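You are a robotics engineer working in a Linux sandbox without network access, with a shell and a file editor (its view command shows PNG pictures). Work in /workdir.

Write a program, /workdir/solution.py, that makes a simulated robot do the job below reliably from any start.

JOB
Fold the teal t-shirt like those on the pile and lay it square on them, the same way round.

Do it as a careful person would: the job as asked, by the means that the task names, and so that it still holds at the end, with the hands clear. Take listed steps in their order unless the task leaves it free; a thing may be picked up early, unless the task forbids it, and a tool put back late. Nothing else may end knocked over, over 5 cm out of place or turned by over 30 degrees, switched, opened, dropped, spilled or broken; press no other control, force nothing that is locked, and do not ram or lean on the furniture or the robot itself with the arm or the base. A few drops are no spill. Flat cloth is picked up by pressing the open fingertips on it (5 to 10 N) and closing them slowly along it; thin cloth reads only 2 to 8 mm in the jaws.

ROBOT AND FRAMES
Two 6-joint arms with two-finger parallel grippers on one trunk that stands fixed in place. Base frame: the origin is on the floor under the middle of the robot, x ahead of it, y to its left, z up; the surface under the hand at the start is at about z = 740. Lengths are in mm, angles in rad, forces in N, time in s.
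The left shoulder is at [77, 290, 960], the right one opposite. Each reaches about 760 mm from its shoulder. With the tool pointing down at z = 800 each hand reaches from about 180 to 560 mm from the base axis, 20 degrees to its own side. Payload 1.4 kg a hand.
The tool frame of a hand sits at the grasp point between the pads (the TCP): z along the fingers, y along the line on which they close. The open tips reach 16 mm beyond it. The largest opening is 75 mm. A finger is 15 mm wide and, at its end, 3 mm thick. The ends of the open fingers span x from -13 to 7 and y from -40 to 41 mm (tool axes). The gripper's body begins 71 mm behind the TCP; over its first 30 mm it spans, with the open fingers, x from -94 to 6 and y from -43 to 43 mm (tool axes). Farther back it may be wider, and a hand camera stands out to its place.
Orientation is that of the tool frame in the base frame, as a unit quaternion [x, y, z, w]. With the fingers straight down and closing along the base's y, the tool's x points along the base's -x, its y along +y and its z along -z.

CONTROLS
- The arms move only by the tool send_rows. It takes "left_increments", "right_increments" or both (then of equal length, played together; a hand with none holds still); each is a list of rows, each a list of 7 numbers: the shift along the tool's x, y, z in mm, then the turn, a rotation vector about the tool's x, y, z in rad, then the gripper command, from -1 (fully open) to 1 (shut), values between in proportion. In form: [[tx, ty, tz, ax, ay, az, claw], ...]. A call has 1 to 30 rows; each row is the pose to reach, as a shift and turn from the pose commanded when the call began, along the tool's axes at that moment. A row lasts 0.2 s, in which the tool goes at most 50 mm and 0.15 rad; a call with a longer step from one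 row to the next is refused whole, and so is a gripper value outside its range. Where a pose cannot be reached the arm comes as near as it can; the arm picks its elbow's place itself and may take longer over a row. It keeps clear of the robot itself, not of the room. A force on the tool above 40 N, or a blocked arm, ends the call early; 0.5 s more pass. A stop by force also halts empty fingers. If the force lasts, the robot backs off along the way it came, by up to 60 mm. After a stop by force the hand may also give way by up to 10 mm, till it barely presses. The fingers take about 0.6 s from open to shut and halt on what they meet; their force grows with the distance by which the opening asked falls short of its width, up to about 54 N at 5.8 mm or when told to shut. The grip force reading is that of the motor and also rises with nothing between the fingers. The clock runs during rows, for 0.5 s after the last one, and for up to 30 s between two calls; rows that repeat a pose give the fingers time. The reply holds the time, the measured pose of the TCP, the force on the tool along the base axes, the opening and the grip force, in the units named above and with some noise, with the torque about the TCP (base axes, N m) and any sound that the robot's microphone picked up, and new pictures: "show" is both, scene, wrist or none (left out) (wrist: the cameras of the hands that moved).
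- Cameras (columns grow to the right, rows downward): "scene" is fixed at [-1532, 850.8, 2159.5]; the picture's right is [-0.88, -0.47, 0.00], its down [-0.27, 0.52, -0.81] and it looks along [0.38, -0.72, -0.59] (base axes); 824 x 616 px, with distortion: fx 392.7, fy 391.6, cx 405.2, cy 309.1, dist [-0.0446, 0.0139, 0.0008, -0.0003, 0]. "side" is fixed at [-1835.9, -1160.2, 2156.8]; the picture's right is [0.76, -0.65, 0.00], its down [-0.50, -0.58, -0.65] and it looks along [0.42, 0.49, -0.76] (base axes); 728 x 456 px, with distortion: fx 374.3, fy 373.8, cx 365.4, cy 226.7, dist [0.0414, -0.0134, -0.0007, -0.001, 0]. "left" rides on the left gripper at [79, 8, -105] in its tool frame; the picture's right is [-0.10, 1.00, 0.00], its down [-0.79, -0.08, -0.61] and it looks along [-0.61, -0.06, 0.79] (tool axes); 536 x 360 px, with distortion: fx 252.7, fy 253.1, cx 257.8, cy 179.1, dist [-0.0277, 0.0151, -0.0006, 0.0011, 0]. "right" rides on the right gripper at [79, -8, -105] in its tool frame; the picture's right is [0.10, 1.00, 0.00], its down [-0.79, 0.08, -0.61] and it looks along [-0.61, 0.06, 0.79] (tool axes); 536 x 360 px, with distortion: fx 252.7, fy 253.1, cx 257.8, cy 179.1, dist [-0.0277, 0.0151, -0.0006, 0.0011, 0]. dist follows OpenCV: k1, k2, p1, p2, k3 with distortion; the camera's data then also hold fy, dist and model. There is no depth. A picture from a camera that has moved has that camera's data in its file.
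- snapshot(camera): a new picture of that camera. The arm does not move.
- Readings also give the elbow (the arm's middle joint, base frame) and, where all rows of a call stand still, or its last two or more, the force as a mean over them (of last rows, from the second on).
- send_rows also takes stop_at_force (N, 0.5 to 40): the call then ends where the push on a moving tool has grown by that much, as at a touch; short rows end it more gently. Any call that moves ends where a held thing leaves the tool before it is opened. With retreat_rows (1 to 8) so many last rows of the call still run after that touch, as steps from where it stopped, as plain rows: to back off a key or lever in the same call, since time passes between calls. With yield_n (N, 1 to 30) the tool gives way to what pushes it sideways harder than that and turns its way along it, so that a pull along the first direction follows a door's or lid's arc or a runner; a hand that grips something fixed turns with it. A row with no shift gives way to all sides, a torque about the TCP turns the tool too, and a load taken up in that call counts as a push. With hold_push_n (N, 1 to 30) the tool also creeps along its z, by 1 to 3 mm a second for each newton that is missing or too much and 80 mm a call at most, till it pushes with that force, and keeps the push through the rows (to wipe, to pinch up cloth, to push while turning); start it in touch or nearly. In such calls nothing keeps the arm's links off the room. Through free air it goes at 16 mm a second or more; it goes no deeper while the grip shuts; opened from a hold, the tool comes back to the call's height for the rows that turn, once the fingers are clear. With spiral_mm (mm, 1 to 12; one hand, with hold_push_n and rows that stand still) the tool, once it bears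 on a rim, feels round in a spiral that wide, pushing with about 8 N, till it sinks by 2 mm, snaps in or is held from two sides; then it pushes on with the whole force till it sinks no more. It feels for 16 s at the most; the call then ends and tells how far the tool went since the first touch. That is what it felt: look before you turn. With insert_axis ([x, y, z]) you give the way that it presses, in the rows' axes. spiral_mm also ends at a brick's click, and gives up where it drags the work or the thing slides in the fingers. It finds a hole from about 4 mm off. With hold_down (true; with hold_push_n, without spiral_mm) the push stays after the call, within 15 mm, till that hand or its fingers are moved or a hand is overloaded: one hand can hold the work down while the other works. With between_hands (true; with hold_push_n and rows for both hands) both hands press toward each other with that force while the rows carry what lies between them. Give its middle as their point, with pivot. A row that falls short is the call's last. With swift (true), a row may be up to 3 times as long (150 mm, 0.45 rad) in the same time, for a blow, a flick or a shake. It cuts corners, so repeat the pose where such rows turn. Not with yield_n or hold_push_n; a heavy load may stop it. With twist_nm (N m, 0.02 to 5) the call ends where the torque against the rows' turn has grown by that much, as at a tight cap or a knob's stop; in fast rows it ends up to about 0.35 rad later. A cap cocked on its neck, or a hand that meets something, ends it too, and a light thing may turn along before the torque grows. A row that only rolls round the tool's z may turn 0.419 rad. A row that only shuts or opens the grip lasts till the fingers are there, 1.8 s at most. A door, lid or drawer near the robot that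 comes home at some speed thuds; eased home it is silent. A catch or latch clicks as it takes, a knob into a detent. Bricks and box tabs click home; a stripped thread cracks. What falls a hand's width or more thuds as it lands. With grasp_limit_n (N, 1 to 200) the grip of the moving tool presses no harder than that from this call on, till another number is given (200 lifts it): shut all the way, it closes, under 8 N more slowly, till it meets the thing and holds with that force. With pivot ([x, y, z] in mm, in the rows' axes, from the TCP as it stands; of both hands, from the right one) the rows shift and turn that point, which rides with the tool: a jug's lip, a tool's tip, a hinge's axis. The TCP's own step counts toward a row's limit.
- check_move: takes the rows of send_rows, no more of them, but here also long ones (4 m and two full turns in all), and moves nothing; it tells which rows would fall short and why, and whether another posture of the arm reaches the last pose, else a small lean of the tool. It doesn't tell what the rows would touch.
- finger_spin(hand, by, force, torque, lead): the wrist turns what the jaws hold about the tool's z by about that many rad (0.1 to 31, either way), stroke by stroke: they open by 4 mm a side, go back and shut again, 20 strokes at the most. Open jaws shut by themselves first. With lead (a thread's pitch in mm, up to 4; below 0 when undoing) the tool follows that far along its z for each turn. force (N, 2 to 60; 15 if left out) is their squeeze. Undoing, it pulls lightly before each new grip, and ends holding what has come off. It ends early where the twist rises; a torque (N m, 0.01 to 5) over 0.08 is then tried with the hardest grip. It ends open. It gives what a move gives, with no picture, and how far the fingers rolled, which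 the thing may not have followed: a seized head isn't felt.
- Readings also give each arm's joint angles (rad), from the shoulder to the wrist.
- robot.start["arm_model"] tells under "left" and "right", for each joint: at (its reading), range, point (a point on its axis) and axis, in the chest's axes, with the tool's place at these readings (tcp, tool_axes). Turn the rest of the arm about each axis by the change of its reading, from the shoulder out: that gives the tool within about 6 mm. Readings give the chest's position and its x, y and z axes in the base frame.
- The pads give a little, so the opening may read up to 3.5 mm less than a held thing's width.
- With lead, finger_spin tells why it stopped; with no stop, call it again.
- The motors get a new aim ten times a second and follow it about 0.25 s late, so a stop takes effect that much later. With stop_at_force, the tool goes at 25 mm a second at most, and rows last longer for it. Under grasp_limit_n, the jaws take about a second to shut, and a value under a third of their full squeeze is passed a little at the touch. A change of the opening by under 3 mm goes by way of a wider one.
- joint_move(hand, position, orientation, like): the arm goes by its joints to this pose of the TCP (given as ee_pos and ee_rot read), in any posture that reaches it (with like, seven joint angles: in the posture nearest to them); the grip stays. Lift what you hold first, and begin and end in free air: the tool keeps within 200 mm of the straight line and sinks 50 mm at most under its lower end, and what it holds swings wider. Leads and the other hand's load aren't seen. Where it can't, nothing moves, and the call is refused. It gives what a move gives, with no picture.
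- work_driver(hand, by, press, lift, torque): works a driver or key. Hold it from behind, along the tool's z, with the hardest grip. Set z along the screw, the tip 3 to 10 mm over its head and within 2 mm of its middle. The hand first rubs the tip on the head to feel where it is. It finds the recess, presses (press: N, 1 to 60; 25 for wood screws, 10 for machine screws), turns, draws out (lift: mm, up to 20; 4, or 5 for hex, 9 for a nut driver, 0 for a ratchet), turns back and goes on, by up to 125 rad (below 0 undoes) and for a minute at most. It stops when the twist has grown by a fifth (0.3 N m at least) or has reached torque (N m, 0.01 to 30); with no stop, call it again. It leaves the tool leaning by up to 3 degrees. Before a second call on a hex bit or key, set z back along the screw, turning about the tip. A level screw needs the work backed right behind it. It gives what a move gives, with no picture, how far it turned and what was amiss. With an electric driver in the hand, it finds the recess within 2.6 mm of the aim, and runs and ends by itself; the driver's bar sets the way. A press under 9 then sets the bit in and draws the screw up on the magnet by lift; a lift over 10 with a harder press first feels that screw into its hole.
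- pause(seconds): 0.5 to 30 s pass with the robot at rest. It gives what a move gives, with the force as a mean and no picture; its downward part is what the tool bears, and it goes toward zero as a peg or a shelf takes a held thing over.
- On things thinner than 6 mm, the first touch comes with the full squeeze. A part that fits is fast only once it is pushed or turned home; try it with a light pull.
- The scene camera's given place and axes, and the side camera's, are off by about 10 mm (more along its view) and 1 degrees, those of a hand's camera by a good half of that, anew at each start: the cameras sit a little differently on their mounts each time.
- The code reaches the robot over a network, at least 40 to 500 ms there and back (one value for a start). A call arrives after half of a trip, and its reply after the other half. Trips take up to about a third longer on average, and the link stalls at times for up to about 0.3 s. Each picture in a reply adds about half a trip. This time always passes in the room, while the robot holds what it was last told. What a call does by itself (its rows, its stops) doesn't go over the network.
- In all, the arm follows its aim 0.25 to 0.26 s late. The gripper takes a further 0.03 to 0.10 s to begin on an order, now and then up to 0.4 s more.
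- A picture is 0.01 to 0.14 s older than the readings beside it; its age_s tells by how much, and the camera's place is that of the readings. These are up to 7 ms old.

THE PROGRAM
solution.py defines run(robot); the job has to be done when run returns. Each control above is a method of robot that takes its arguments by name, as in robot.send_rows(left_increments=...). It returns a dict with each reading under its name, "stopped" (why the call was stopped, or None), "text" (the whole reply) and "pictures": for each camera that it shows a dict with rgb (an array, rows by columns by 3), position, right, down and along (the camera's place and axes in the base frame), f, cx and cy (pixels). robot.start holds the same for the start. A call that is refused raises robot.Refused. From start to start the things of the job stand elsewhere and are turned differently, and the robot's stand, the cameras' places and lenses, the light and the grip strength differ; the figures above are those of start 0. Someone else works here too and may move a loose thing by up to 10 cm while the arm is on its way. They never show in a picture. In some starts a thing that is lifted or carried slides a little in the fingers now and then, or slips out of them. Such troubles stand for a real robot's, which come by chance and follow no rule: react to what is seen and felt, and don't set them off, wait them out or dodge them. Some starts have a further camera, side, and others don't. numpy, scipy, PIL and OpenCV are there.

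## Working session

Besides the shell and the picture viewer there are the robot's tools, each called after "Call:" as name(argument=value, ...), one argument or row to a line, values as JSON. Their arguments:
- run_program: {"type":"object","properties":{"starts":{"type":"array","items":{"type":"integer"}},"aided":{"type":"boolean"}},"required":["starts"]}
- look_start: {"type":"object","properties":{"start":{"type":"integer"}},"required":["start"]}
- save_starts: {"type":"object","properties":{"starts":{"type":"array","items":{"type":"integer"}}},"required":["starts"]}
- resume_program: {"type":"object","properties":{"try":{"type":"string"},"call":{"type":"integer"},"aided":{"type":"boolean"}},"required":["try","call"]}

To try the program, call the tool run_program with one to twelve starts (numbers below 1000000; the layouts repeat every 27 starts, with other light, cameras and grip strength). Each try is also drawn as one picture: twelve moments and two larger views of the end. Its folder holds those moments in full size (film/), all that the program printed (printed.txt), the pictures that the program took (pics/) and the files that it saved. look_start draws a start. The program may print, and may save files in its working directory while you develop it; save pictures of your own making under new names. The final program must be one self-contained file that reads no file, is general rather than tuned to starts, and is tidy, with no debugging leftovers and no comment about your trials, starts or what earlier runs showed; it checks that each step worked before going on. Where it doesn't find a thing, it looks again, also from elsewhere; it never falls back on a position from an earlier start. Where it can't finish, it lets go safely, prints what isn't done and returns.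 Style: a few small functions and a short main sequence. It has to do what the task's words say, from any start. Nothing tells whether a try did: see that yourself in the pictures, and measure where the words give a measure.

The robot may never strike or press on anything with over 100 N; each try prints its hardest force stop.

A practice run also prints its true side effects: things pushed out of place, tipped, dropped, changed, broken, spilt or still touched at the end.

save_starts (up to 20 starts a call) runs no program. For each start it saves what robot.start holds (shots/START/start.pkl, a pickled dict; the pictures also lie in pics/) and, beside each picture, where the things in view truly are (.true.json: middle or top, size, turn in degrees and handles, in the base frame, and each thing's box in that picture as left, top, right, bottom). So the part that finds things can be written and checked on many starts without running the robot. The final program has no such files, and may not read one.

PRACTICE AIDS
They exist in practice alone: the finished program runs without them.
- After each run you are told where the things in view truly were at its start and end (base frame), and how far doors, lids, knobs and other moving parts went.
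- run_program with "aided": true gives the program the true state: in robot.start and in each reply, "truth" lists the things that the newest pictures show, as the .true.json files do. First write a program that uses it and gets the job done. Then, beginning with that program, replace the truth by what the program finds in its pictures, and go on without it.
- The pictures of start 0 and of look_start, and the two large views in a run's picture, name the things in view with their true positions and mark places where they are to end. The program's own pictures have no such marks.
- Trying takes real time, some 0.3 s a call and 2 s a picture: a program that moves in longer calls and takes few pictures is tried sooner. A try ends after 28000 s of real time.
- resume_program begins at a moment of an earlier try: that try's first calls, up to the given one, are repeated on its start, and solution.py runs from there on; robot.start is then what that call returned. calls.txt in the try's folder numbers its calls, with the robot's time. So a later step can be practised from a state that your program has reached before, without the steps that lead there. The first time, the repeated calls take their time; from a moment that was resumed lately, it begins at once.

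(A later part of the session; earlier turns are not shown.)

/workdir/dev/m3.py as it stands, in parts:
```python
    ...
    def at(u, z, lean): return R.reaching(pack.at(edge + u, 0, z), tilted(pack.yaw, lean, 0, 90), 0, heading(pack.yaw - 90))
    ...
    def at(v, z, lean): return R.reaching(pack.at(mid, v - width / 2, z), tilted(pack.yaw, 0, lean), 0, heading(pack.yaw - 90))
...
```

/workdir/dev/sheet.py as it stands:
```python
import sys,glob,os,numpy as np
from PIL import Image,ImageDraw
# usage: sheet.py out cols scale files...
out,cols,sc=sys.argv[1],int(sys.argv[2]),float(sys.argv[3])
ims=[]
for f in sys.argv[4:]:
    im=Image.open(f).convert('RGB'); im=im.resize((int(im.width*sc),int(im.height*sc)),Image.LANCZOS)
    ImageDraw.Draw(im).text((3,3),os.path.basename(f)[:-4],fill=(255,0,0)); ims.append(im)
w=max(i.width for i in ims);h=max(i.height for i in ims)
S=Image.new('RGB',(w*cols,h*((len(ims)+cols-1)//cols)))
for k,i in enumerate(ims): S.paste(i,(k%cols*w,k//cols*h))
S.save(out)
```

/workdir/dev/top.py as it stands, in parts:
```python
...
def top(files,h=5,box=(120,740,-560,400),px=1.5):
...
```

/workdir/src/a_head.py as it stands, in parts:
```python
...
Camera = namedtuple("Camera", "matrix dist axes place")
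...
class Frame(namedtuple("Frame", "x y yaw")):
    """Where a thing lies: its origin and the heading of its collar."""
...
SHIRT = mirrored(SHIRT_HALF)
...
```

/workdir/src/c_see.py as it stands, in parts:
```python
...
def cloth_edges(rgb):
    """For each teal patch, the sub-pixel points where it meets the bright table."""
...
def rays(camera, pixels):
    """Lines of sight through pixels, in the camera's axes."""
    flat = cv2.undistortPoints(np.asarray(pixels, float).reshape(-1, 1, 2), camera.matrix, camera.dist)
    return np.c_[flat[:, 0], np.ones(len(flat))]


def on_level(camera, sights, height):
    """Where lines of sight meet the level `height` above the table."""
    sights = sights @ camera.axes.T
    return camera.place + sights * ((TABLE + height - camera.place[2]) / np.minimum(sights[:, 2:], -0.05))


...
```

Call:
run_program(
  starts=[0,27,54,81,108,3,13,18,19,21,24,26],
  aided=true,
)

```text
start 0: the program ran to its end; ended at 164 s after 74 calls; force stops 0; side effects: none; picture: runs/018_start0/film.png
truly, at the start (base frame, mm): teal t-shirt middle [437.0, 44.0, 742.0]; folded teal t-shirt middle [410.0, -393.0, 792.0], turned -72.0 degrees; folded teal t-shirt middle [421.0, -392.0, 771.0], turned -71.0 degrees; folded teal t-shirt middle [413.0, -387.0, 750.0], turned -73.0 degrees
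truly, at the end (base frame, mm): teal t-shirt middle [401.0, -396.0, 818.0]; folded teal t-shirt middle [410.0, -393.0, 792.0], turned -72.0 degrees; folded teal t-shirt middle [421.0, -392.0, 771.0], turned -71.0 degrees; folded teal t-shirt middle [413.0, -387.0, 750.0], turned -73.0 degrees

start 27: the program ran to its end; ended at 118 s after 45 calls; force stops 0; side effects: none; picture: runs/018_start27/film.png
truly, at the start (base frame, mm): teal t-shirt middle [437.0, 44.0, 742.0]; folded teal t-shirt middle [410.0, -393.0, 792.0], turned -72.0 degrees; folded teal t-shirt middle [421.0, -392.0, 771.0], turned -71.0 degrees; folded teal t-shirt middle [413.0, -387.0, 750.0], turned -73.0 degrees
truly, at the end (base frame, mm): teal t-shirt middle [466.0, -4.0, 747.0]; folded teal t-shirt middle [413.0, -387.0, 750.0], turned -73.0 degrees; folded teal t-shirt middle [410.0, -393.0, 792.0], turned -72.0 degrees; folded teal t-shirt middle [421.0, -392.0, 771.0], turned -71.0 degrees

start 54: the program ran to its end; ended at 188 s after 75 calls; force stops 0; side effects: none; picture: runs/018_start54/film.png
truly, at the start (base frame, mm): teal t-shirt middle [437.0, 44.0, 742.0]; folded teal t-shirt middle [410.0, -393.0, 792.0], turned -72.0 degrees; folded teal t-shirt middle [421.0, -392.0, 771.0], turned -71.0 degrees; folded teal t-shirt middle [413.0, -387.0, 750.0], turned -73.0 degrees
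truly, at the end (base frame, mm): teal t-shirt middle [406.0, -388.0, 818.0]; folded teal t-shirt middle [410.0, -393.0, 792.0], turned -72.0 degrees; folded teal t-shirt middle [421.0, -392.0, 771.0], turned -71.0 degrees; folded teal t-shirt middle [413.0, -387.0, 750.0], turned -73.0 degrees

start 81: the program ran to its end; ended at 165 s after 74 calls; force stops 0; side effects: none; picture: runs/018_start81/film.png
truly, at the start (base frame, mm): teal t-shirt middle [437.0, 44.0, 742.0]; folded teal t-shirt middle [410.0, -393.0, 792.0], turned -72.0 degrees; folded teal t-shirt middle [421.0, -392.0, 771.0], turned -71.0 degrees; folded teal t-shirt middle [413.0, -387.0, 750.0], turned -73.0 degrees
truly, at the end (base frame, mm): teal t-shirt middle [389.0, -395.0, 817.0]; folded teal t-shirt middle [408.0, -387.0, 792.0], turned -74.0 degrees; folded teal t-shirt middle [421.0, -392.0, 771.0], turned -71.0 degrees; folded teal t-shirt middle [413.0, -387.0, 750.0], turned -73.0 degrees

start 108: the program ran to its end; ended at 167 s after 76 calls; force stops 0; side effects: none; picture: runs/018_start108/film.png
truly, at the start (base frame, mm): teal t-shirt middle [437.0, 44.0, 742.0]; folded teal t-shirt middle [410.0, -393.0, 792.0], turned -72.0 degrees; folded teal t-shirt middle [421.0, -392.0, 771.0], turned -71.0 degrees; folded teal t-shirt middle [413.0, -387.0, 750.0], turned -73.0 degrees
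truly, at the end (base frame, mm): teal t-shirt middle [385.0, -396.0, 817.0]; folded teal t-shirt middle [410.0, -393.0, 792.0], turned -72.0 degrees; folded teal t-shirt middle [421.0, -392.0, 771.0], turned -71.0 degrees; folded teal t-shirt middle [413.0, -387.0, 750.0], turned -73.0 degrees

start 3: the program ran to its end; ended at 129 s after 54 calls; force stops 1, the hardest at 40 N; side effects: lw tee is still touched; picture: runs/018_start3/film.png
truly, at the start (base frame, mm): teal t-shirt middle [488.0, 110.0, 742.0]; folded teal t-shirt middle [469.0, -346.0, 792.0], turned -104.0 degrees; folded teal t-shirt middle [478.0, -356.0, 771.0], turned -103.0 degrees; folded teal t-shirt middle [473.0, -347.0, 750.0], turned -105.0 degrees
truly, at the end (base frame, mm): teal t-shirt middle [536.0, 0.0, 751.0]; folded teal t-shirt middle [473.0, -347.0, 750.0], turned -105.0 degrees; folded teal t-shirt middle [469.0, -346.0, 792.0], turned -104.0 degrees; folded teal t-shirt middle [478.0, -356.0, 771.0], turned -103.0 degrees; flow battery leaflet middle [675.0, 246.0, 543.0], turned -90.0 degrees; reactor leaflet middle [675.0, -254.0, 543.0], turned -90.0 degrees

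start 13: the program ran to its end; ended at 163 s after 72 calls; force stops 0; side effects: none; picture: runs/018_start13/film.png
truly, at the start (base frame, mm): teal t-shirt middle [424.0, 61.0, 742.0]; folded teal t-shirt middle [365.0, -415.0, 792.0], turned -122.0 degrees; folded teal t-shirt middle [370.0, -418.0, 771.0], turned -121.0 degrees; folded teal t-shirt middle [367.0, -410.0, 750.0], turned -124.0 degrees
truly, at the end (base frame, mm): teal t-shirt middle [352.0, -412.0, 824.0]; folded teal t-shirt middle [365.0, -415.0, 792.0], turned -122.0 degrees; folded teal t-shirt middle [370.0, -418.0, 771.0], turned -121.0 degrees; folded teal t-shirt middle [367.0, -410.0, 750.0], turned -124.0 degrees

start 18: the program ran to its end; ended at 167 s after 75 calls; force stops 0; side effects: none; picture: runs/018_start18/film.png
truly, at the start (base frame, mm): teal t-shirt middle [406.0, 39.0, 742.0]; folded teal t-shirt middle [326.0, -399.0, 792.0], turned -102.0 degrees; folded teal t-shirt middle [335.0, -410.0, 771.0], turned -101.0 degrees; folded teal t-shirt middle [330.0, -401.0, 750.0], turned -103.0 degrees
truly, at the end (base frame, mm): teal t-shirt middle [307.0, -359.0, 814.0]; folded teal t-shirt middle [326.0, -399.0, 792.0], turned -102.0 degrees; folded teal t-shirt middle [335.0, -410.0, 771.0], turned -101.0 degrees; folded teal t-shirt middle [330.0, -401.0, 750.0], turned -103.0 degrees

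start 19: the program ran to its end; ended at 92 s after 40 calls; force stops 0; side effects: lw tee is still touched; picture: runs/018_start19/film.png
truly, at the start (base frame, mm): teal t-shirt middle [438.0, 126.0, 742.0]; folded teal t-shirt middle [294.0, -314.0, 792.0], turned -103.0 degrees; folded teal t-shirt middle [303.0, -325.0, 771.0], turned -102.0 degrees; folded teal t-shirt middle [298.0, -316.0, 750.0], turned -104.0 degrees
truly, at the end (base frame, mm): teal t-shirt middle [463.0, -1.0, 745.0]; folded teal t-shirt middle [298.0, -316.0, 750.0], turned -104.0 degrees; folded teal t-shirt middle [294.0, -314.0, 792.0], turned -103.0 degrees; folded teal t-shirt middle [303.0, -325.0, 771.0], turned -102.0 degrees

start 21: the program ran to its end; ended at 90 s after 34 calls; force stops 0; side effects: lw tee is still touched; picture: runs/018_start21/film.png
truly, at the start (base frame, mm): teal t-shirt middle [464.0, -8.0, 742.0]; folded teal t-shirt middle [451.0, -473.0, 792.0], turned -107.0 degrees; folded teal t-shirt middle [459.0, -481.0, 771.0], turned -106.0 degrees; folded teal t-shirt middle [454.0, -472.0, 750.0], turned -109.0 degrees
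truly, at the end (base frame, mm): teal t-shirt middle [473.0, -15.0, 745.0]; folded teal t-shirt middle [454.0, -472.0, 750.0], turned -109.0 degrees; folded teal t-shirt middle [459.0, -481.0, 771.0], turned -106.0 degrees; folded teal t-shirt middle [451.0, -473.0, 792.0], turned -107.0 degrees; reactor leaflet middle [675.0, -354.0, 543.0], turned -90.0 degrees

start 24: the program ran to its end; ended at 33 s after 11 calls; force stops 0; side effects: lw tee is still touched; picture: runs/018_start24/film.png
truly, at the start (base frame, mm): teal t-shirt middle [497.0, 159.0, 742.0]; folded teal t-shirt middle [452.0, -328.0, 792.0], turned -66.0 degrees; folded teal t-shirt middle [462.0, -330.0, 771.0], turned -65.0 degrees; folded teal t-shirt middle [455.0, -326.0, 750.0], turned -67.0 degrees
truly, at the end (base frame, mm): teal t-shirt middle [494.0, 160.0, 743.0]; folded teal t-shirt middle [462.0, -330.0, 771.0], turned -65.0 degrees; folded teal t-shirt middle [455.0, -326.0, 750.0], turned -67.0 degrees; folded teal t-shirt middle [452.0, -328.0, 792.0], turned -66.0 degrees

start 26: the program ran to its end; ended at 33 s after 13 calls; force stops 1, the hardest at 40 N; side effects: lw tee is still touched; picture: runs/018_start26/film.png
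truly, at the start (base frame, mm): teal t-shirt middle [492.0, 160.0, 742.0]; folded teal t-shirt middle [382.0, -325.0, 792.0], turned -91.0 degrees; folded teal t-shirt middle [393.0, -327.0, 771.0], turned -90.0 degrees; folded teal t-shirt middle [386.0, -324.0, 750.0], turned -93.0 degrees
truly, at the end (base frame, mm): teal t-shirt middle [488.0, 161.0, 742.0]; folded teal t-shirt middle [386.0, -324.0, 750.0], turned -93.0 degrees; folded teal t-shirt middle [393.0, -327.0, 771.0], turned -90.0 degrees; folded teal t-shirt middle [382.0, -325.0, 792.0], turned -91.0 degrees
```

```bash
cd /workdir; for k in 0 54 81 108 13 18; do echo "$k $(grep truth runs/018_start$k/log.txt | tail -1)"; done; python3 dev/sheet.py dev/s.png 3 1 $(for k in 0 54 108 81 13 18; do ls runs/018_start$k/v*.png | tail -1; done)
```

```text
0     truth {'centre': [401.0, -396.0, 818.0], 'corners': [[320.0, -495.0, 816.0], [533.0, -447.0, 807.0], [502.0, -295.0, 817.0], [313.0, -326.0, 827.0]], 'top_z': 846.0}
54     truth {'centre': [406.0, -388.0, 818.0], 'corners': [[304.0, -498.0, 819.0], [532.0, -453.0, 806.0], [485.0, -259.0, 750.0], [335.0, -330.0, 820.0]], 'top_z': 851.0}
81     truth {'centre': [389.0, -395.0, 817.0], 'corners': [[317.0, -489.0, 822.0], [519.0, -457.0, 814.0], [460.0, -282.0, 813.0], [287.0, -324.0, 839.0]], 'top_z': 847.0}
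108     truth {'centre': [385.0, -396.0, 817.0], 'corners': [[296.0, -498.0, 807.0], [513.0, -444.0, 806.0], [495.0, -304.0, 814.0], [305.0, -320.0, 812.0]], 'top_z': 842.0}
13     truth {'centre': [352.0, -412.0, 824.0], 'corners': [[373.0, -541.0, 802.0], [484.0, -389.0, 810.0], [394.0, -318.0, 829.0], [239.0, -421.0, 830.0]], 'top_z': 892.0}
18     truth {'centre': [307.0, -359.0, 814.0], 'corners': [[356.0, -493.0, 809.0], [435.0, -320.0, 799.0], [273.0, -240.0, 815.0], [197.0, -396.0, 804.0]], 'top_z': 839.0}
```

View /workdir/dev/s.png

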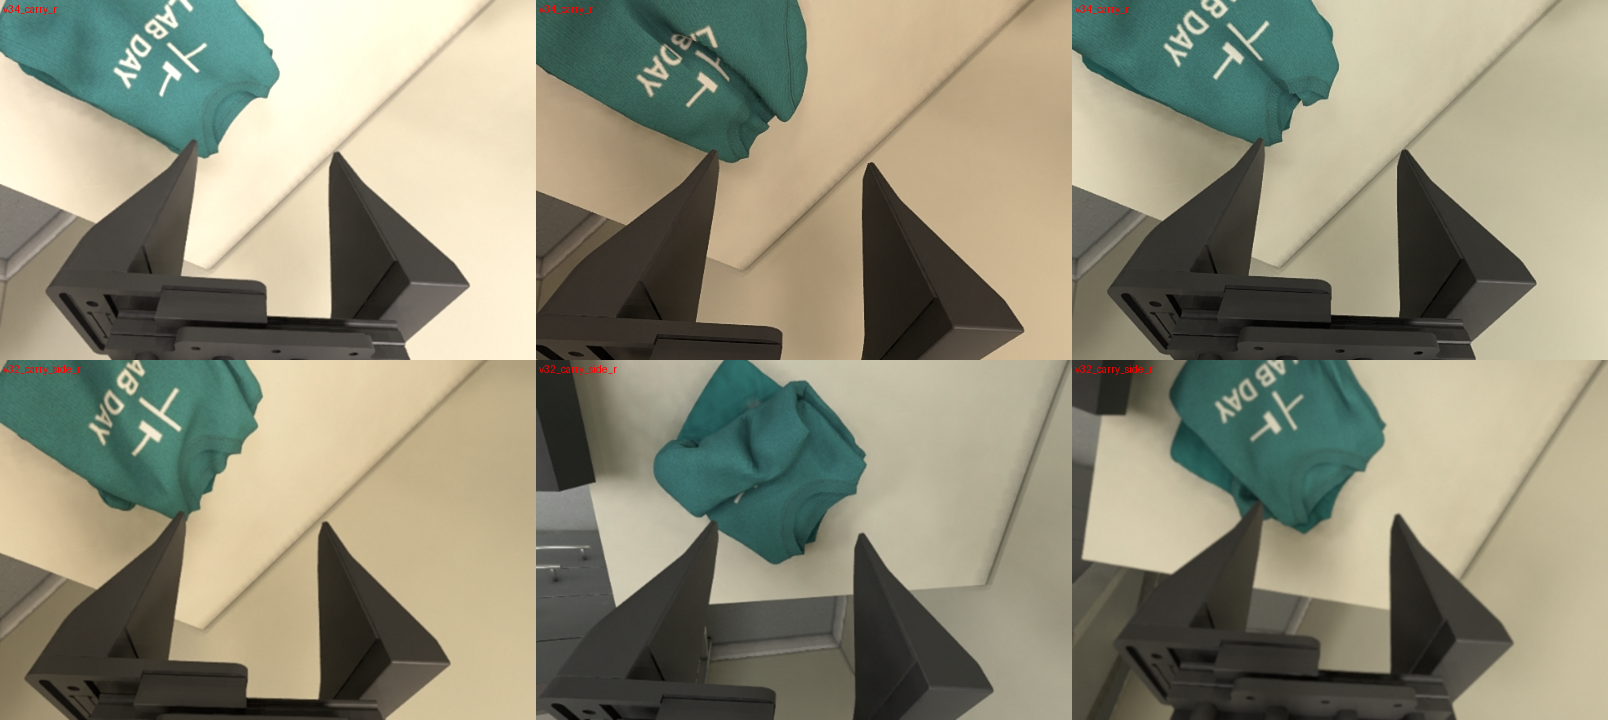

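```bash
cd /workdir; for k in 27 3 19 21 24 26; do echo "=== $k"; grep -v -E '^\s+(File|\^|~)|^$' runs/018_start$k/log.txt | grep -B7 -m1 -E 'Traceback|^.{0,3}(ry|e|r|n|in|\)).*main|Trouble|reach|stopped' | cut -c1-420; tail -2 runs/018_start$k/log.txt | cut -c1-200; done; python3 dev/sheet.py dev/s.png 6 0.6 $(for k in 0 108 54; do ls runs/018_start$k/v*_w*.png; done)
```

```text
=== 27
    fit edge_shift ['[1.5 0. ]', 'miss[0.2 0.4 0.5]']
)
    fold_in_half(arms, strip, width, hem)
    r = f(*a, **k); log('<', name, brief(r))
    take_edge(arms, grips, strip, strip_outline(width, hem), height=6)
    r = f(*a, **k); log('<', name, brief(r))
    shift.update({v.hand: edge_shift(v, frame, outline, grips[v.hand][0].tip, height) for v in views})
    raise Trouble("the cloth's edge is not under the hand")
<run_path>.Trouble: the cloth's edge is not under the hand

=== 3
[51] send_rows t=125.4 real 7 r:[452.6, 9.8, 772.6] F[-1.2, -0.3, 4.0] w70.0
       press r aim [458.5   9.5 755.5] err [-2.   1.6  5.2] apart 182 5.9 2.9
[52] send_rows t=126.5 real 2 r:[452.5, 9.8, 772.4] F[-1.2, 0.7, 3.9] w70.0
       press r aim [458.5   9.5 751.5] err [-2.5  2.1  9.3] apart 181 5.9 2.9
[53] send_rows t=127.5 real 2 r:[453.0, 9.1, 772.5] F[-2.2, 0.0, 6.8] w69.8
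       press r aim [458.5   9.5 747.4] err [-1.9  1.5 13.7] apart 181 5.9 2.9
< press {'r': 10.1}
[54] send_rows t=129.3 real 27 r:[454.9, 10.9, 759.6] F[-1.1, 0.2, 1.7] w5.7 stops so far: 1, the hardest at 40 N stopped in row 6 (right hand): the force on the tool passed its limit at 40 N (the readings are from after the stop); the commanded pose is now the measured one
<run_path>.Trouble: stopped in row 6 (right hand): the force on the tool passed its limit at 40 N (the readings are from after the stop); the commanded pose is now the measured one

=== 19
       take_edge l aim [566.2 199.2 786. ] err [ 7.2 -0.5  5.6]
    fit edge_shift ['[51.8 -1.7]', 'miss[ 1.1 14.2 21. ]']
(arms, shirt, shirt, arms.other(first), 90)
    r = f(*a, **k); log('<', name, brief(r))
    shift.update(take_edge(arms, {near: (cuff, heading(shirt.yaw - side * 80))}, shirt, SHIRT))
    r = f(*a, **k); log('<', name, brief(r))
    shift.update({v.hand: edge_shift(v, frame, outline, grips[v.hand][0].tip, height) for v in views})
    raise Trouble("the cloth's edge is not under the hand")
<run_path>.Trouble: the cloth's edge is not under the hand

=== 21
       take_edge r aim [ 567.4 -213.8  786. ] err [ -5.9  -1.1 -10.1]
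    fit edge_shift ['[51.   2.7]', 'miss[ 1.1 15.3 22.4]']
(arms, shirt, shirt, arms.other(first), 90)
    r = f(*a, **k); log('<', name, brief(r))
    shift.update(take_edge(arms, {near: (cuff, heading(shirt.yaw - side * 80))}, shirt, SHIRT))
    r = f(*a, **k); log('<', name, brief(r))
    shift.update({v.hand: edge_shift(v, frame, outline, grips[v.hand][0].tip, height) for v in views})
    raise Trouble("the cloth's edge is not under the hand")
<run_path>.Trouble: the cloth's edge is not under the hand

=== 24
    fit edge_shift ['[40.7 18.4]', 'miss[ 0.3  2.7 12.2]']
778, in main
    fold_side(arms, shirt, goal, first, 88)
    r = f(*a, **k); log('<', name, brief(r))
    shift.update(take_edge(arms, {near: (cuff, heading(shirt.yaw - side * 80))}, shirt, SHIRT))
    r = f(*a, **k); log('<', name, brief(r))
    shift.update({v.hand: edge_shift(v, frame, outline, grips[v.hand][0].tip, height) for v in views})
    raise Trouble("the cloth's edge is not under the hand")
<run_path>.Trouble: the cloth's edge is not under the hand

=== 26
> take_edge
[11] send_rows t=31.1 real 43 r:[520.7, -105.8, 803.2] F[0.4, -0.2, 0.4] w45.1
       take_edge r aim [524.3 -97.7 785.3] err [5.5 2.9 5.8]
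    fit edge_shift ['[1.8 7.6]', 'miss[0.6 1.5 2.7]']
[12] send_rows t=32.0 real 25 r:[520.4, -99.1, 779.9] F[-1.0, -1.4, 0.3] w45.1
       take_edge r aim [526.2 -90.1 762.3] err [3.5 2.  5.6]
> press
[13] send_rows t=33.4 real 30 r:[512.6, -101.7, 758.9] F[-1.6, -0.4, 1.2] w45.1 stops so far: 1, the hardest at 40 N stopped in row 3 (right hand): the force on the tool passed its limit at 40 N (the readings are from after the stop); the commanded pose is now the measured one
<run_path>.Trouble: stopped in row 3 (right hand): the force on the tool passed its limit at 40 N (the readings are from after the stop); the commanded pose is now the measured one
```

View /workdir/dev/s.png

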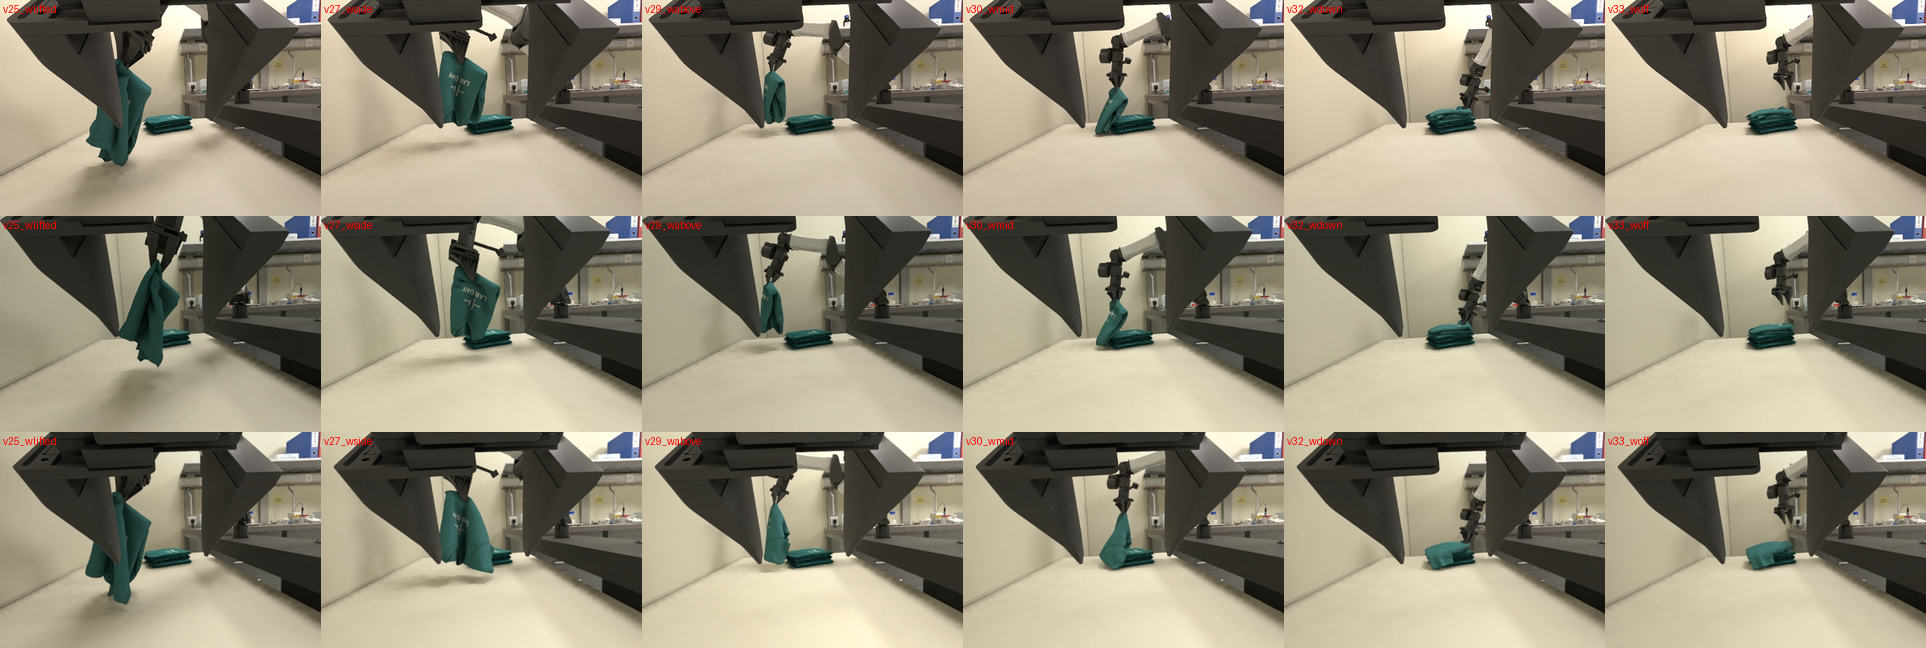

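```bash
cd /workdir; cat dev/top.py | head -30; grep -h -E "fit edge_shift" runs/018_start{0,54,81,108,3,13,18,27}/log.txt | sed 's/    fit edge_shift//' | paste - - - - - - - | cut -c1-300; python3 dev/sheet.py dev/s.png 4 0.85 $(for k in 19 21 24; do ls runs/018_start$k/v*take_edge*.png | tail -1; done; ls runs/018_start27/v*take_edge*.png | tail -2;  ls runs/018_start54/v*find_strip*.png | tail -3)
```

```text
import sys,pickle,glob,os
exec(open('/workdir/src/a_head.py').read()); exec(open('/workdir/src/c_see.py').read())
def top(files,h=5,box=(120,740,-560,400),px=1.5):
    X,Y=np.meshgrid(np.arange(box[1],box[0],-px),np.arange(box[3],box[2],-px),indexing='ij'); P=np.dstack([X,Y,X*0+740+h])
    acc=np.zeros(X.shape+(3,)); W=np.zeros(X.shape)+1e-12
    for f in files:
        cam,rgb,side=pickle.load(open(f,'rb')); cam=Camera(*cam)
        uv=pixels_of(cam,P).astype(np.float32)
        grey=((tealness(rgb)<0.07)&(rgb.max(2)<115)).astype(np.uint8); grey=cv2.dilate(cv2.morphologyEx(grey,cv2.MORPH_OPEN,np.ones((5,5))),np.ones((7,7)))
        ok=cv2.remap((1-grey).astype(np.float32),uv[...,0],uv[...,1],cv2.INTER_NEAREST)*(((P-cam.place)@cam.axes[:,2])>20)
        w=(ok+1e-7*cv2.remap(np.ones(grey.shape,np.float32),uv[...,0],uv[...,1],cv2.INTER_NEAREST))*(300/np.linalg.norm(P-cam.place,axis=2))**20
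        acc+=cv2.remap(rgb,uv[...,0],uv[...,1],cv2.INTER_CUBIC)*w[...,None]; W+=w
    im=(255*(acc/W[...,None]/255)**0.8).astype(np.uint8)
    for x in range(200,740,100):
        for y in range(-600,400,100): cv2.drawMarker(im,(int((box[3]-y)/px),int((box[1]-x)/px)),(255,0,0),cv2.MARKER_CROSS,5)
    return im
if __name__=='__main__':
    # top.py height x0,x1,y0,y1 px cols glob...
    h=float(sys.argv[1]); box=tuple(map(float,sys.argv[2].split(','))); px=float(sys.argv[3]); cols=int(sys.argv[4]); ims=[]
    for g in sys.argv[5:]:
        f=sorted(glob.glob(g))
        if not f: continue
        im=top(f,h,box,px); cv2.putText(im,g.split('/')[1].split('start')[1]+' '+g.split('*')[-1][:6],(3,12),0,0.45,(255,0,0)); ims.append(im)
    while len(ims)%cols: ims.append(ims[0]*0)
    cv2.imwrite('/workdir/dev/t.png',np.vstack([np.hstack(ims[i:i+cols]) for i in range(0,len(ims),cols)])[...,::-1])
 ['[10.2 -2.1]', 'miss[0.6 1.2 3.1]']	 ['[-0.4 12.1]', 'miss[  0.8 101.9 118.5]']	 ['[-2.1  3.9]', 'miss[0.6 1.1 1.7]']	 ['[-3.7 -2.7]', 'miss[0.4 1.4 1.9]']	 ['[3.  0.1]', 'miss[0.4 0.5 0.9]']	 ['[-6.5 -4. ]', 'miss[0.4 1.  2. ]']	 ['[-1.6 16.2]', 'miss[ 1.4  3.8 11.1]']
 ['[11.2 -2.7]', 'miss[0.5 1.  3.4]']	 ['[-0.6 11.3]', 'miss[  0.6 101.7 118.3]']	 ['[-2.1  1.9]', 'miss[0.5 1.1 1.5]']	 ['[ 0.1 -0.2]', 'miss[0.2 0.5 1.5]']	 ['[2.8 0. ]', 'miss[0.2 0.8 0.9]']	 ['[-6.8 -0. ]', 'miss[0.3 0.8 2. ]']	 ['[-5.6 14.1]', 'miss[ 0.8  6.3 10.6]']
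 ['[ 6.4 -0.5]', 'miss[0.4 0.7 1.9]']	 ['[-3.   7.5]', 'miss[  0.7  99.1 113.2]']	 ['[0.6 3.7]', 'miss[0.8 1.5 2.2]']	 ['[-0.1 -4.2]', 'miss[0.2 1.1 1.6]']	 ['[-0.2  0. ]', 'miss[0.3 0.9 1.4]']	 ['[-3.9  0. ]', 'miss[0.3 0.6 1.2]']	 ['[-2.4 -0. ]', 'miss[1.2 2.9 5.8]']
 ['[ 7.7 -2.8]', 'miss[0.7 1.3 2.3]']	 ['[-2.2 11.1]', 'miss[  0.5 102.4 116.9]']	 ['[-3.5  4.1]', 'miss[0.5 1.1 1.4]']	 ['[-5.9 -2. ]', 'miss[0.5 1.6 2.3]']	 ['[2.9 0.1]', 'miss[0.1 0.2 0.9]']	 ['[-6.2 -0.2]', 'miss[1.2 1.7 2.3]']	 ['[ 0.9 21.7]', 'miss[2.4 4.  6.5]']
 ['[5.7 0.3]', 'miss[0.2 0.4 1.7]']	 ['[-4.5  5.5]', 'miss[0.8 2.  3.1]']	 ['[1.4 0.3]', 'miss[0.9 1.5 1.9]']	 ['[ 2.6 -3.9]', 'miss[0.5 1.4 2. ]']	 ['[2.7 0.1]', 'miss[0.5 1.  1.1]']	 ['[-2.8 -0.1]', 'miss[0.3 0.8 1.1]']	 ['[-2.  11.3]', 'miss[1.4 2.3 6.5]']
 ['[ 8.5 -0.2]', 'miss[0.7 1.2 2.6]']	 ['[ 3.2 10.5]', 'miss[0.4 1.1 3.2]']	 ['[-0.1  2. ]', 'miss[0.6 1.3 1.7]']	 ['[ 0.3 -4.9]', 'miss[0.6 1.4 2.1]']	 ['[1.7 0. ]', 'miss[0.2 0.4 1.2]']	 ['[-3.4 -0. ]', 'miss[0.4 0.8 1. ]']	 ['[2.4 0.7]', 'miss[0.4 4.4 4.9]']
 ['[ 4.  -0.9]', 'miss[0.6 1.  1.3]']	 ['[0.  4.6]', 'miss[0.8 1.9 3.2]']	 ['[7.3 7.2]', 'miss[1.  1.7 2.2]']	 ['[ 1.8 -4.8]', 'miss[0.3 1.  1.5]']	 ['[-1.9 -0.1]', 'miss[0.6 1.9 2.2]']	 ['[-0.6 -0. ]', 'miss[0.7 1.2 1.5]']	 ['[7.8 2. ]', 'miss[1.  1.6 2.8]']
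 ['[11.3 -3.8]', 'miss[0.6 1.1 3.4]']	 ['[-0.6 13.3]', 'miss[  0.8 101.5 120. ]']	 ['[-3.   1.7]', 'miss[0.6 1.2 1.7]']	 ['[-3.7 -0.2]', 'miss[0.1 0.8 1.4]']	 ['[1.5 0. ]', 'miss[0.2 0.4 0.5]']		
```

View /workdir/dev/s.png

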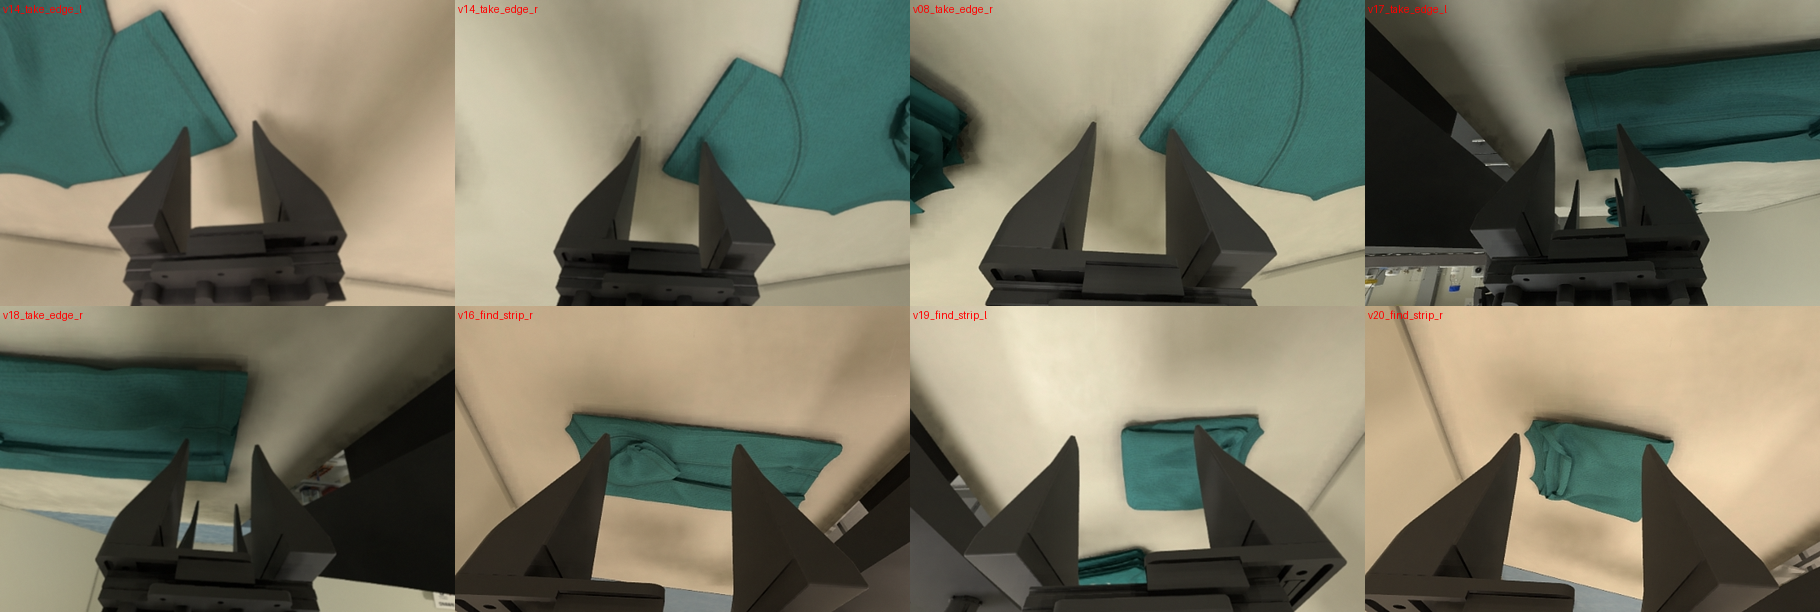

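```bash
cd /workdir; for k in 19 21 24; do echo == $k; grep -E "fit |^< (surv|find)|truth|edge (l|r)" runs/018_start$k/log.txt | grep -v aim | cut -c1-200; done; python3 dev/top.py 6 170,720,-170,130 1.6 8 $(for k in 0 27 54 81 108 3 13 18; do f=($(ls runs/018_start$k/v*find_strip*.pkl)); echo "runs/018_start$k/v1[56]*find_strip*.pkl"; done | sed 's/\*/?/; s/\*\.pkl/_?.pkl/' | tr '\n' ' ' | sed 's/\[56\]/[5-6]/g' | xargs -n1 | head -0) 2>/dev/null; python3 - <<'E'
import sys,glob; sys.path.insert(0,'dev'); sys.argv=['x']
exec(open('dev/top.py').read().split("if __name__")[0])
rows=[]
for part,h in ((slice(0,2),8),(slice(2,4),22)):
    ims=[]
    for k in (0,27,54,81,108,3,13,18):
        f=sorted(glob.glob(f'runs/018_start{k}/v*find_strip*.pkl'))[part]
        im=top(f,h,(190 if h<10 else 400,720,-165,125),1.25); cv2.putText(im,str(k),(3,12),0,0.45,(255,0,0)); ims.append(im)
    rows.append(np.hstack(ims))
cv2.imwrite('dev/t.png',np.vstack(rows)[...,::-1])
E
```

```text
== 19
< survey [206.8  46.9  19.9]
    truth {'centre': [438.0, 126.0, 742.0], 'corners': [[271.0, -106.0, 742.0], [627.0, -77.0, 743.0], [467.0, 402.0, 743.0], [165.0, 210.0, 742.0]], 'top_z': 748.0}
    fit fit_outline ['[236.4  21.3  28.4]', 'miss[ 7.  17.9 30.4]']
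< find_flat [236.4  21.3  28.4]
    truth {'centre': [462.0, 126.0, 742.0], 'corners': [[315.0, -118.0, 742.0], [666.0, -58.0, 742.0], [474.0, 400.0, 742.0], [183.0, 188.0, 742.0]], 'top_z': 747.0}
    fit edge_shift ['[-12.9  -3.4]', 'miss[1.9 3.7 5.8]']
    fit edge_shift ['[ -2.8 -20.1]', 'miss[2.7 6.9 8.6]']
    fit fit_outline ['[226.  -30.6  -2. ]', 'miss[1.  3.6 8.5]']
< find_flat [226.  -30.6  -2. ]
    truth {'centre': [469.0, -2.0, 745.0], 'corners': [[654.0, -128.0, 749.0], [604.0, 209.0, 742.0], [250.0, 143.0, 747.0], [240.0, -110.0, 751.0]], 'top_z': 775.0}
    edge left [166. 167. 167. 168. 168. 168. 168. 218. 238.   0. 236. 170.  75.]
    edge right [246. 187. 191. 195. 201.  81.  81.  80.   0.   0.   0.  74.  70.]
    fit edge_shift ['[12.5 10.8]', 'miss[0.6 1.2 3.7]']
    fit edge_shift ['[51.8 -1.7]', 'miss[ 1.1 14.2 21. ]']
== 21
< survey [212.8 -28.3   5.5]
    truth {'centre': [464.0, -8.0, 742.0], 'corners': [[253.0, -200.0, 742.0], [607.0, -246.0, 743.0], [549.0, 255.0, 743.0], [215.0, 130.0, 742.0]], 'top_z': 748.0}
    fit fit_outline ['[238.1 -37.2   6. ]', 'miss[ 1.2 14.9 21.7]']
< find_flat [238.1 -37.2   6. ]
    truth {'centre': [487.0, -10.0, 742.0], 'corners': [[281.0, -207.0, 742.0], [637.0, -239.0, 741.0], [571.0, 249.0, 741.0], [236.0, 124.0, 742.0]], 'top_z': 747.0}
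    fit edge_shift ['[-8.6  6.9]', 'miss[0.1 0.2 2.6]']
    fit edge_shift ['[-5.4  5.8]', 'miss[1.1 3.1 4.3]']
    fit fit_outline ['[232.3  23.3   0.7]', 'miss[0.8 2.  7.2]']
< find_flat [232.3  23.3   0.7]
    truth {'centre': [478.0, -13.0, 744.0], 'corners': [[605.0, -229.0, 743.0], [690.0, 83.0, 742.0], [244.0, 110.0, 746.0], [253.0, -154.0, 742.0]], 'top_z': 768.0}
    edge left [95. 95. 93. 93. 91. 89. 87. 84. 82. 80.  0. 75. 66.]
    edge right [166. 166. 167. 167. 168. 168. 168. 217. 237.   0. 241. 178.  93.]
    fit edge_shift ['[  9.3 -13.8]', 'miss[0.3 0.9 4.1]']
    fit edge_shift ['[51.   2.7]', 'miss[ 1.1 15.3 22.4]']
== 24
< survey [263.2 187.6  -9.1]
    truth {'centre': [497.0, 159.0, 742.0], 'corners': [[577.0, -106.0, 743.0], [644.0, 394.0, 743.0], [290.0, 355.0, 742.0], [246.0, 25.0, 742.0]], 'top_z': 749.0}
    fit edge_shift ['[ 2.8 -3.5]', 'miss[0.1 0.3 1. ]']
```

View /workdir/dev/t.png

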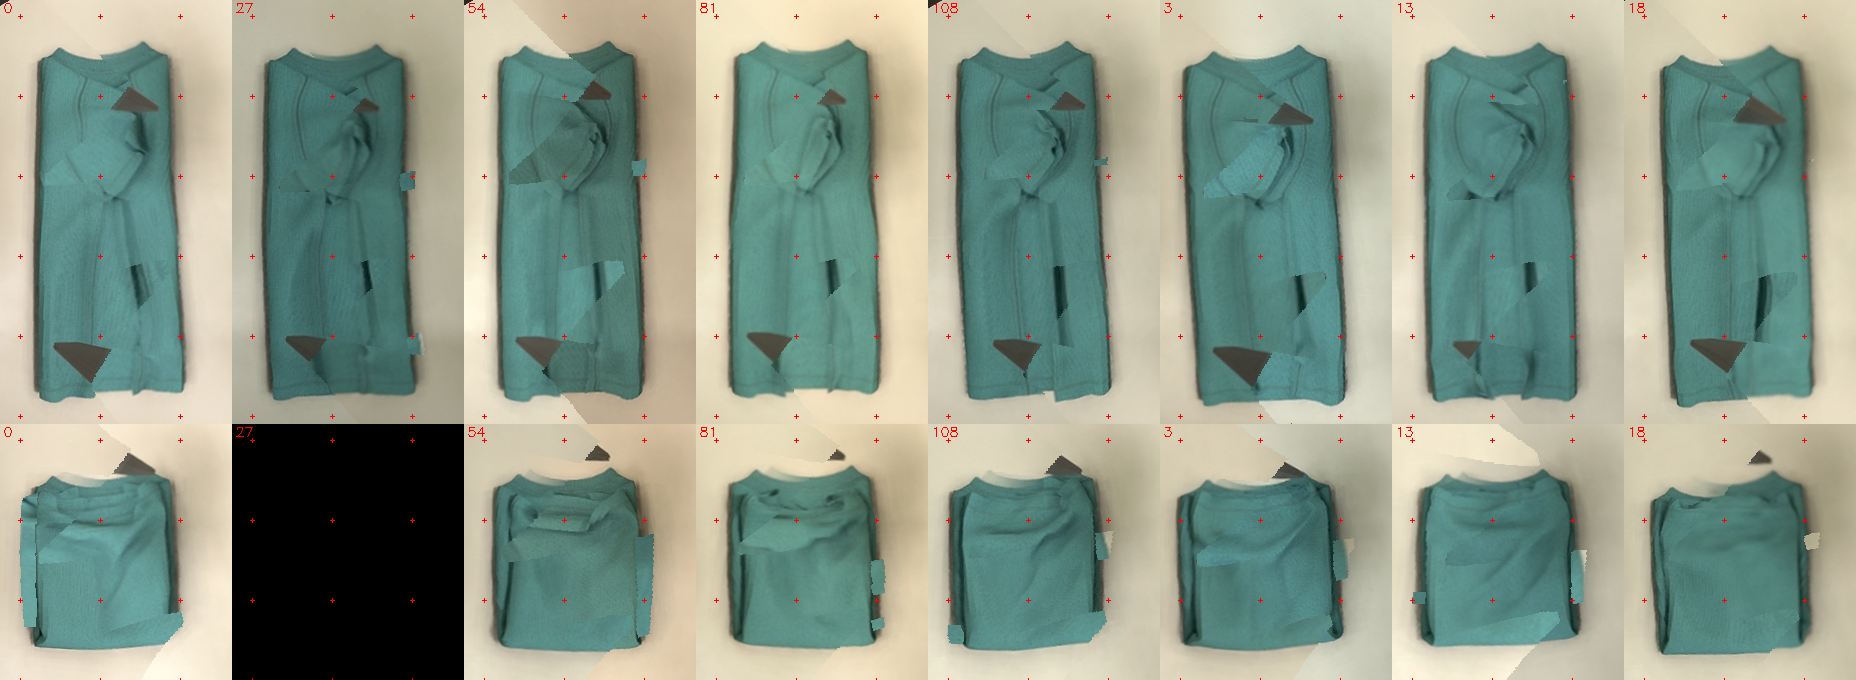

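```bash
cd /workdir; python3 - <<'E'
import sys,glob; sys.argv=['x']
exec(open('dev/top.py').read().split("if __name__")[0]); exec(open('src/d_find.py').read())
ims=[]
for k,fr,s,idx in ((19,(226,-30.6,-2),1,-1),(21,(232.3,23.3,.7),-1,-1),(24,(263.2,187.6,-9.1),-1,-1)):
    fr=Frame(*fr); f=sorted(glob.glob(f'runs/018_start{k}/v*take_edge*.pkl'))[idx]
    c=fr.at(330,s*254); box=(c[0]-200,c[0]+160,c[1]-180,c[1]+180); px=0.8
    im=top([f],3,box,px)
    P=np.array([fr.at(*q) for q in SHIRT]); cv2.polylines(im,[np.c_[(box[3]-P[:,1])/px,(box[1]-P[:,0])/px].astype(np.int32)],True,(255,255,0))
    cam,rgb,_=pickle.load(open(f,'rb')); cam=Camera(*cam); print(k,cam.place.round(),cam.axes[:,2].round(2))
    for p in cloth_edges(rgb):
        for q in on_level(cam,rays(cam,p),3): cv2.circle(im,(int((box[3]-q[1])/px),int((box[1]-q[0])/px)),1,(255,0,255))
    ims.append(im[:448,:448])
cv2.imwrite('dev/t.png',np.hstack(ims)[...,::-1])
E
```

```text
19 [476. 212. 907.] [ 0.73 -0.07 -0.68]
21 [ 459. -222.  898.] [ 0.68  0.05 -0.73]
24 [ 469. -107.  889.] [ 0.69 -0.03 -0.72]
```

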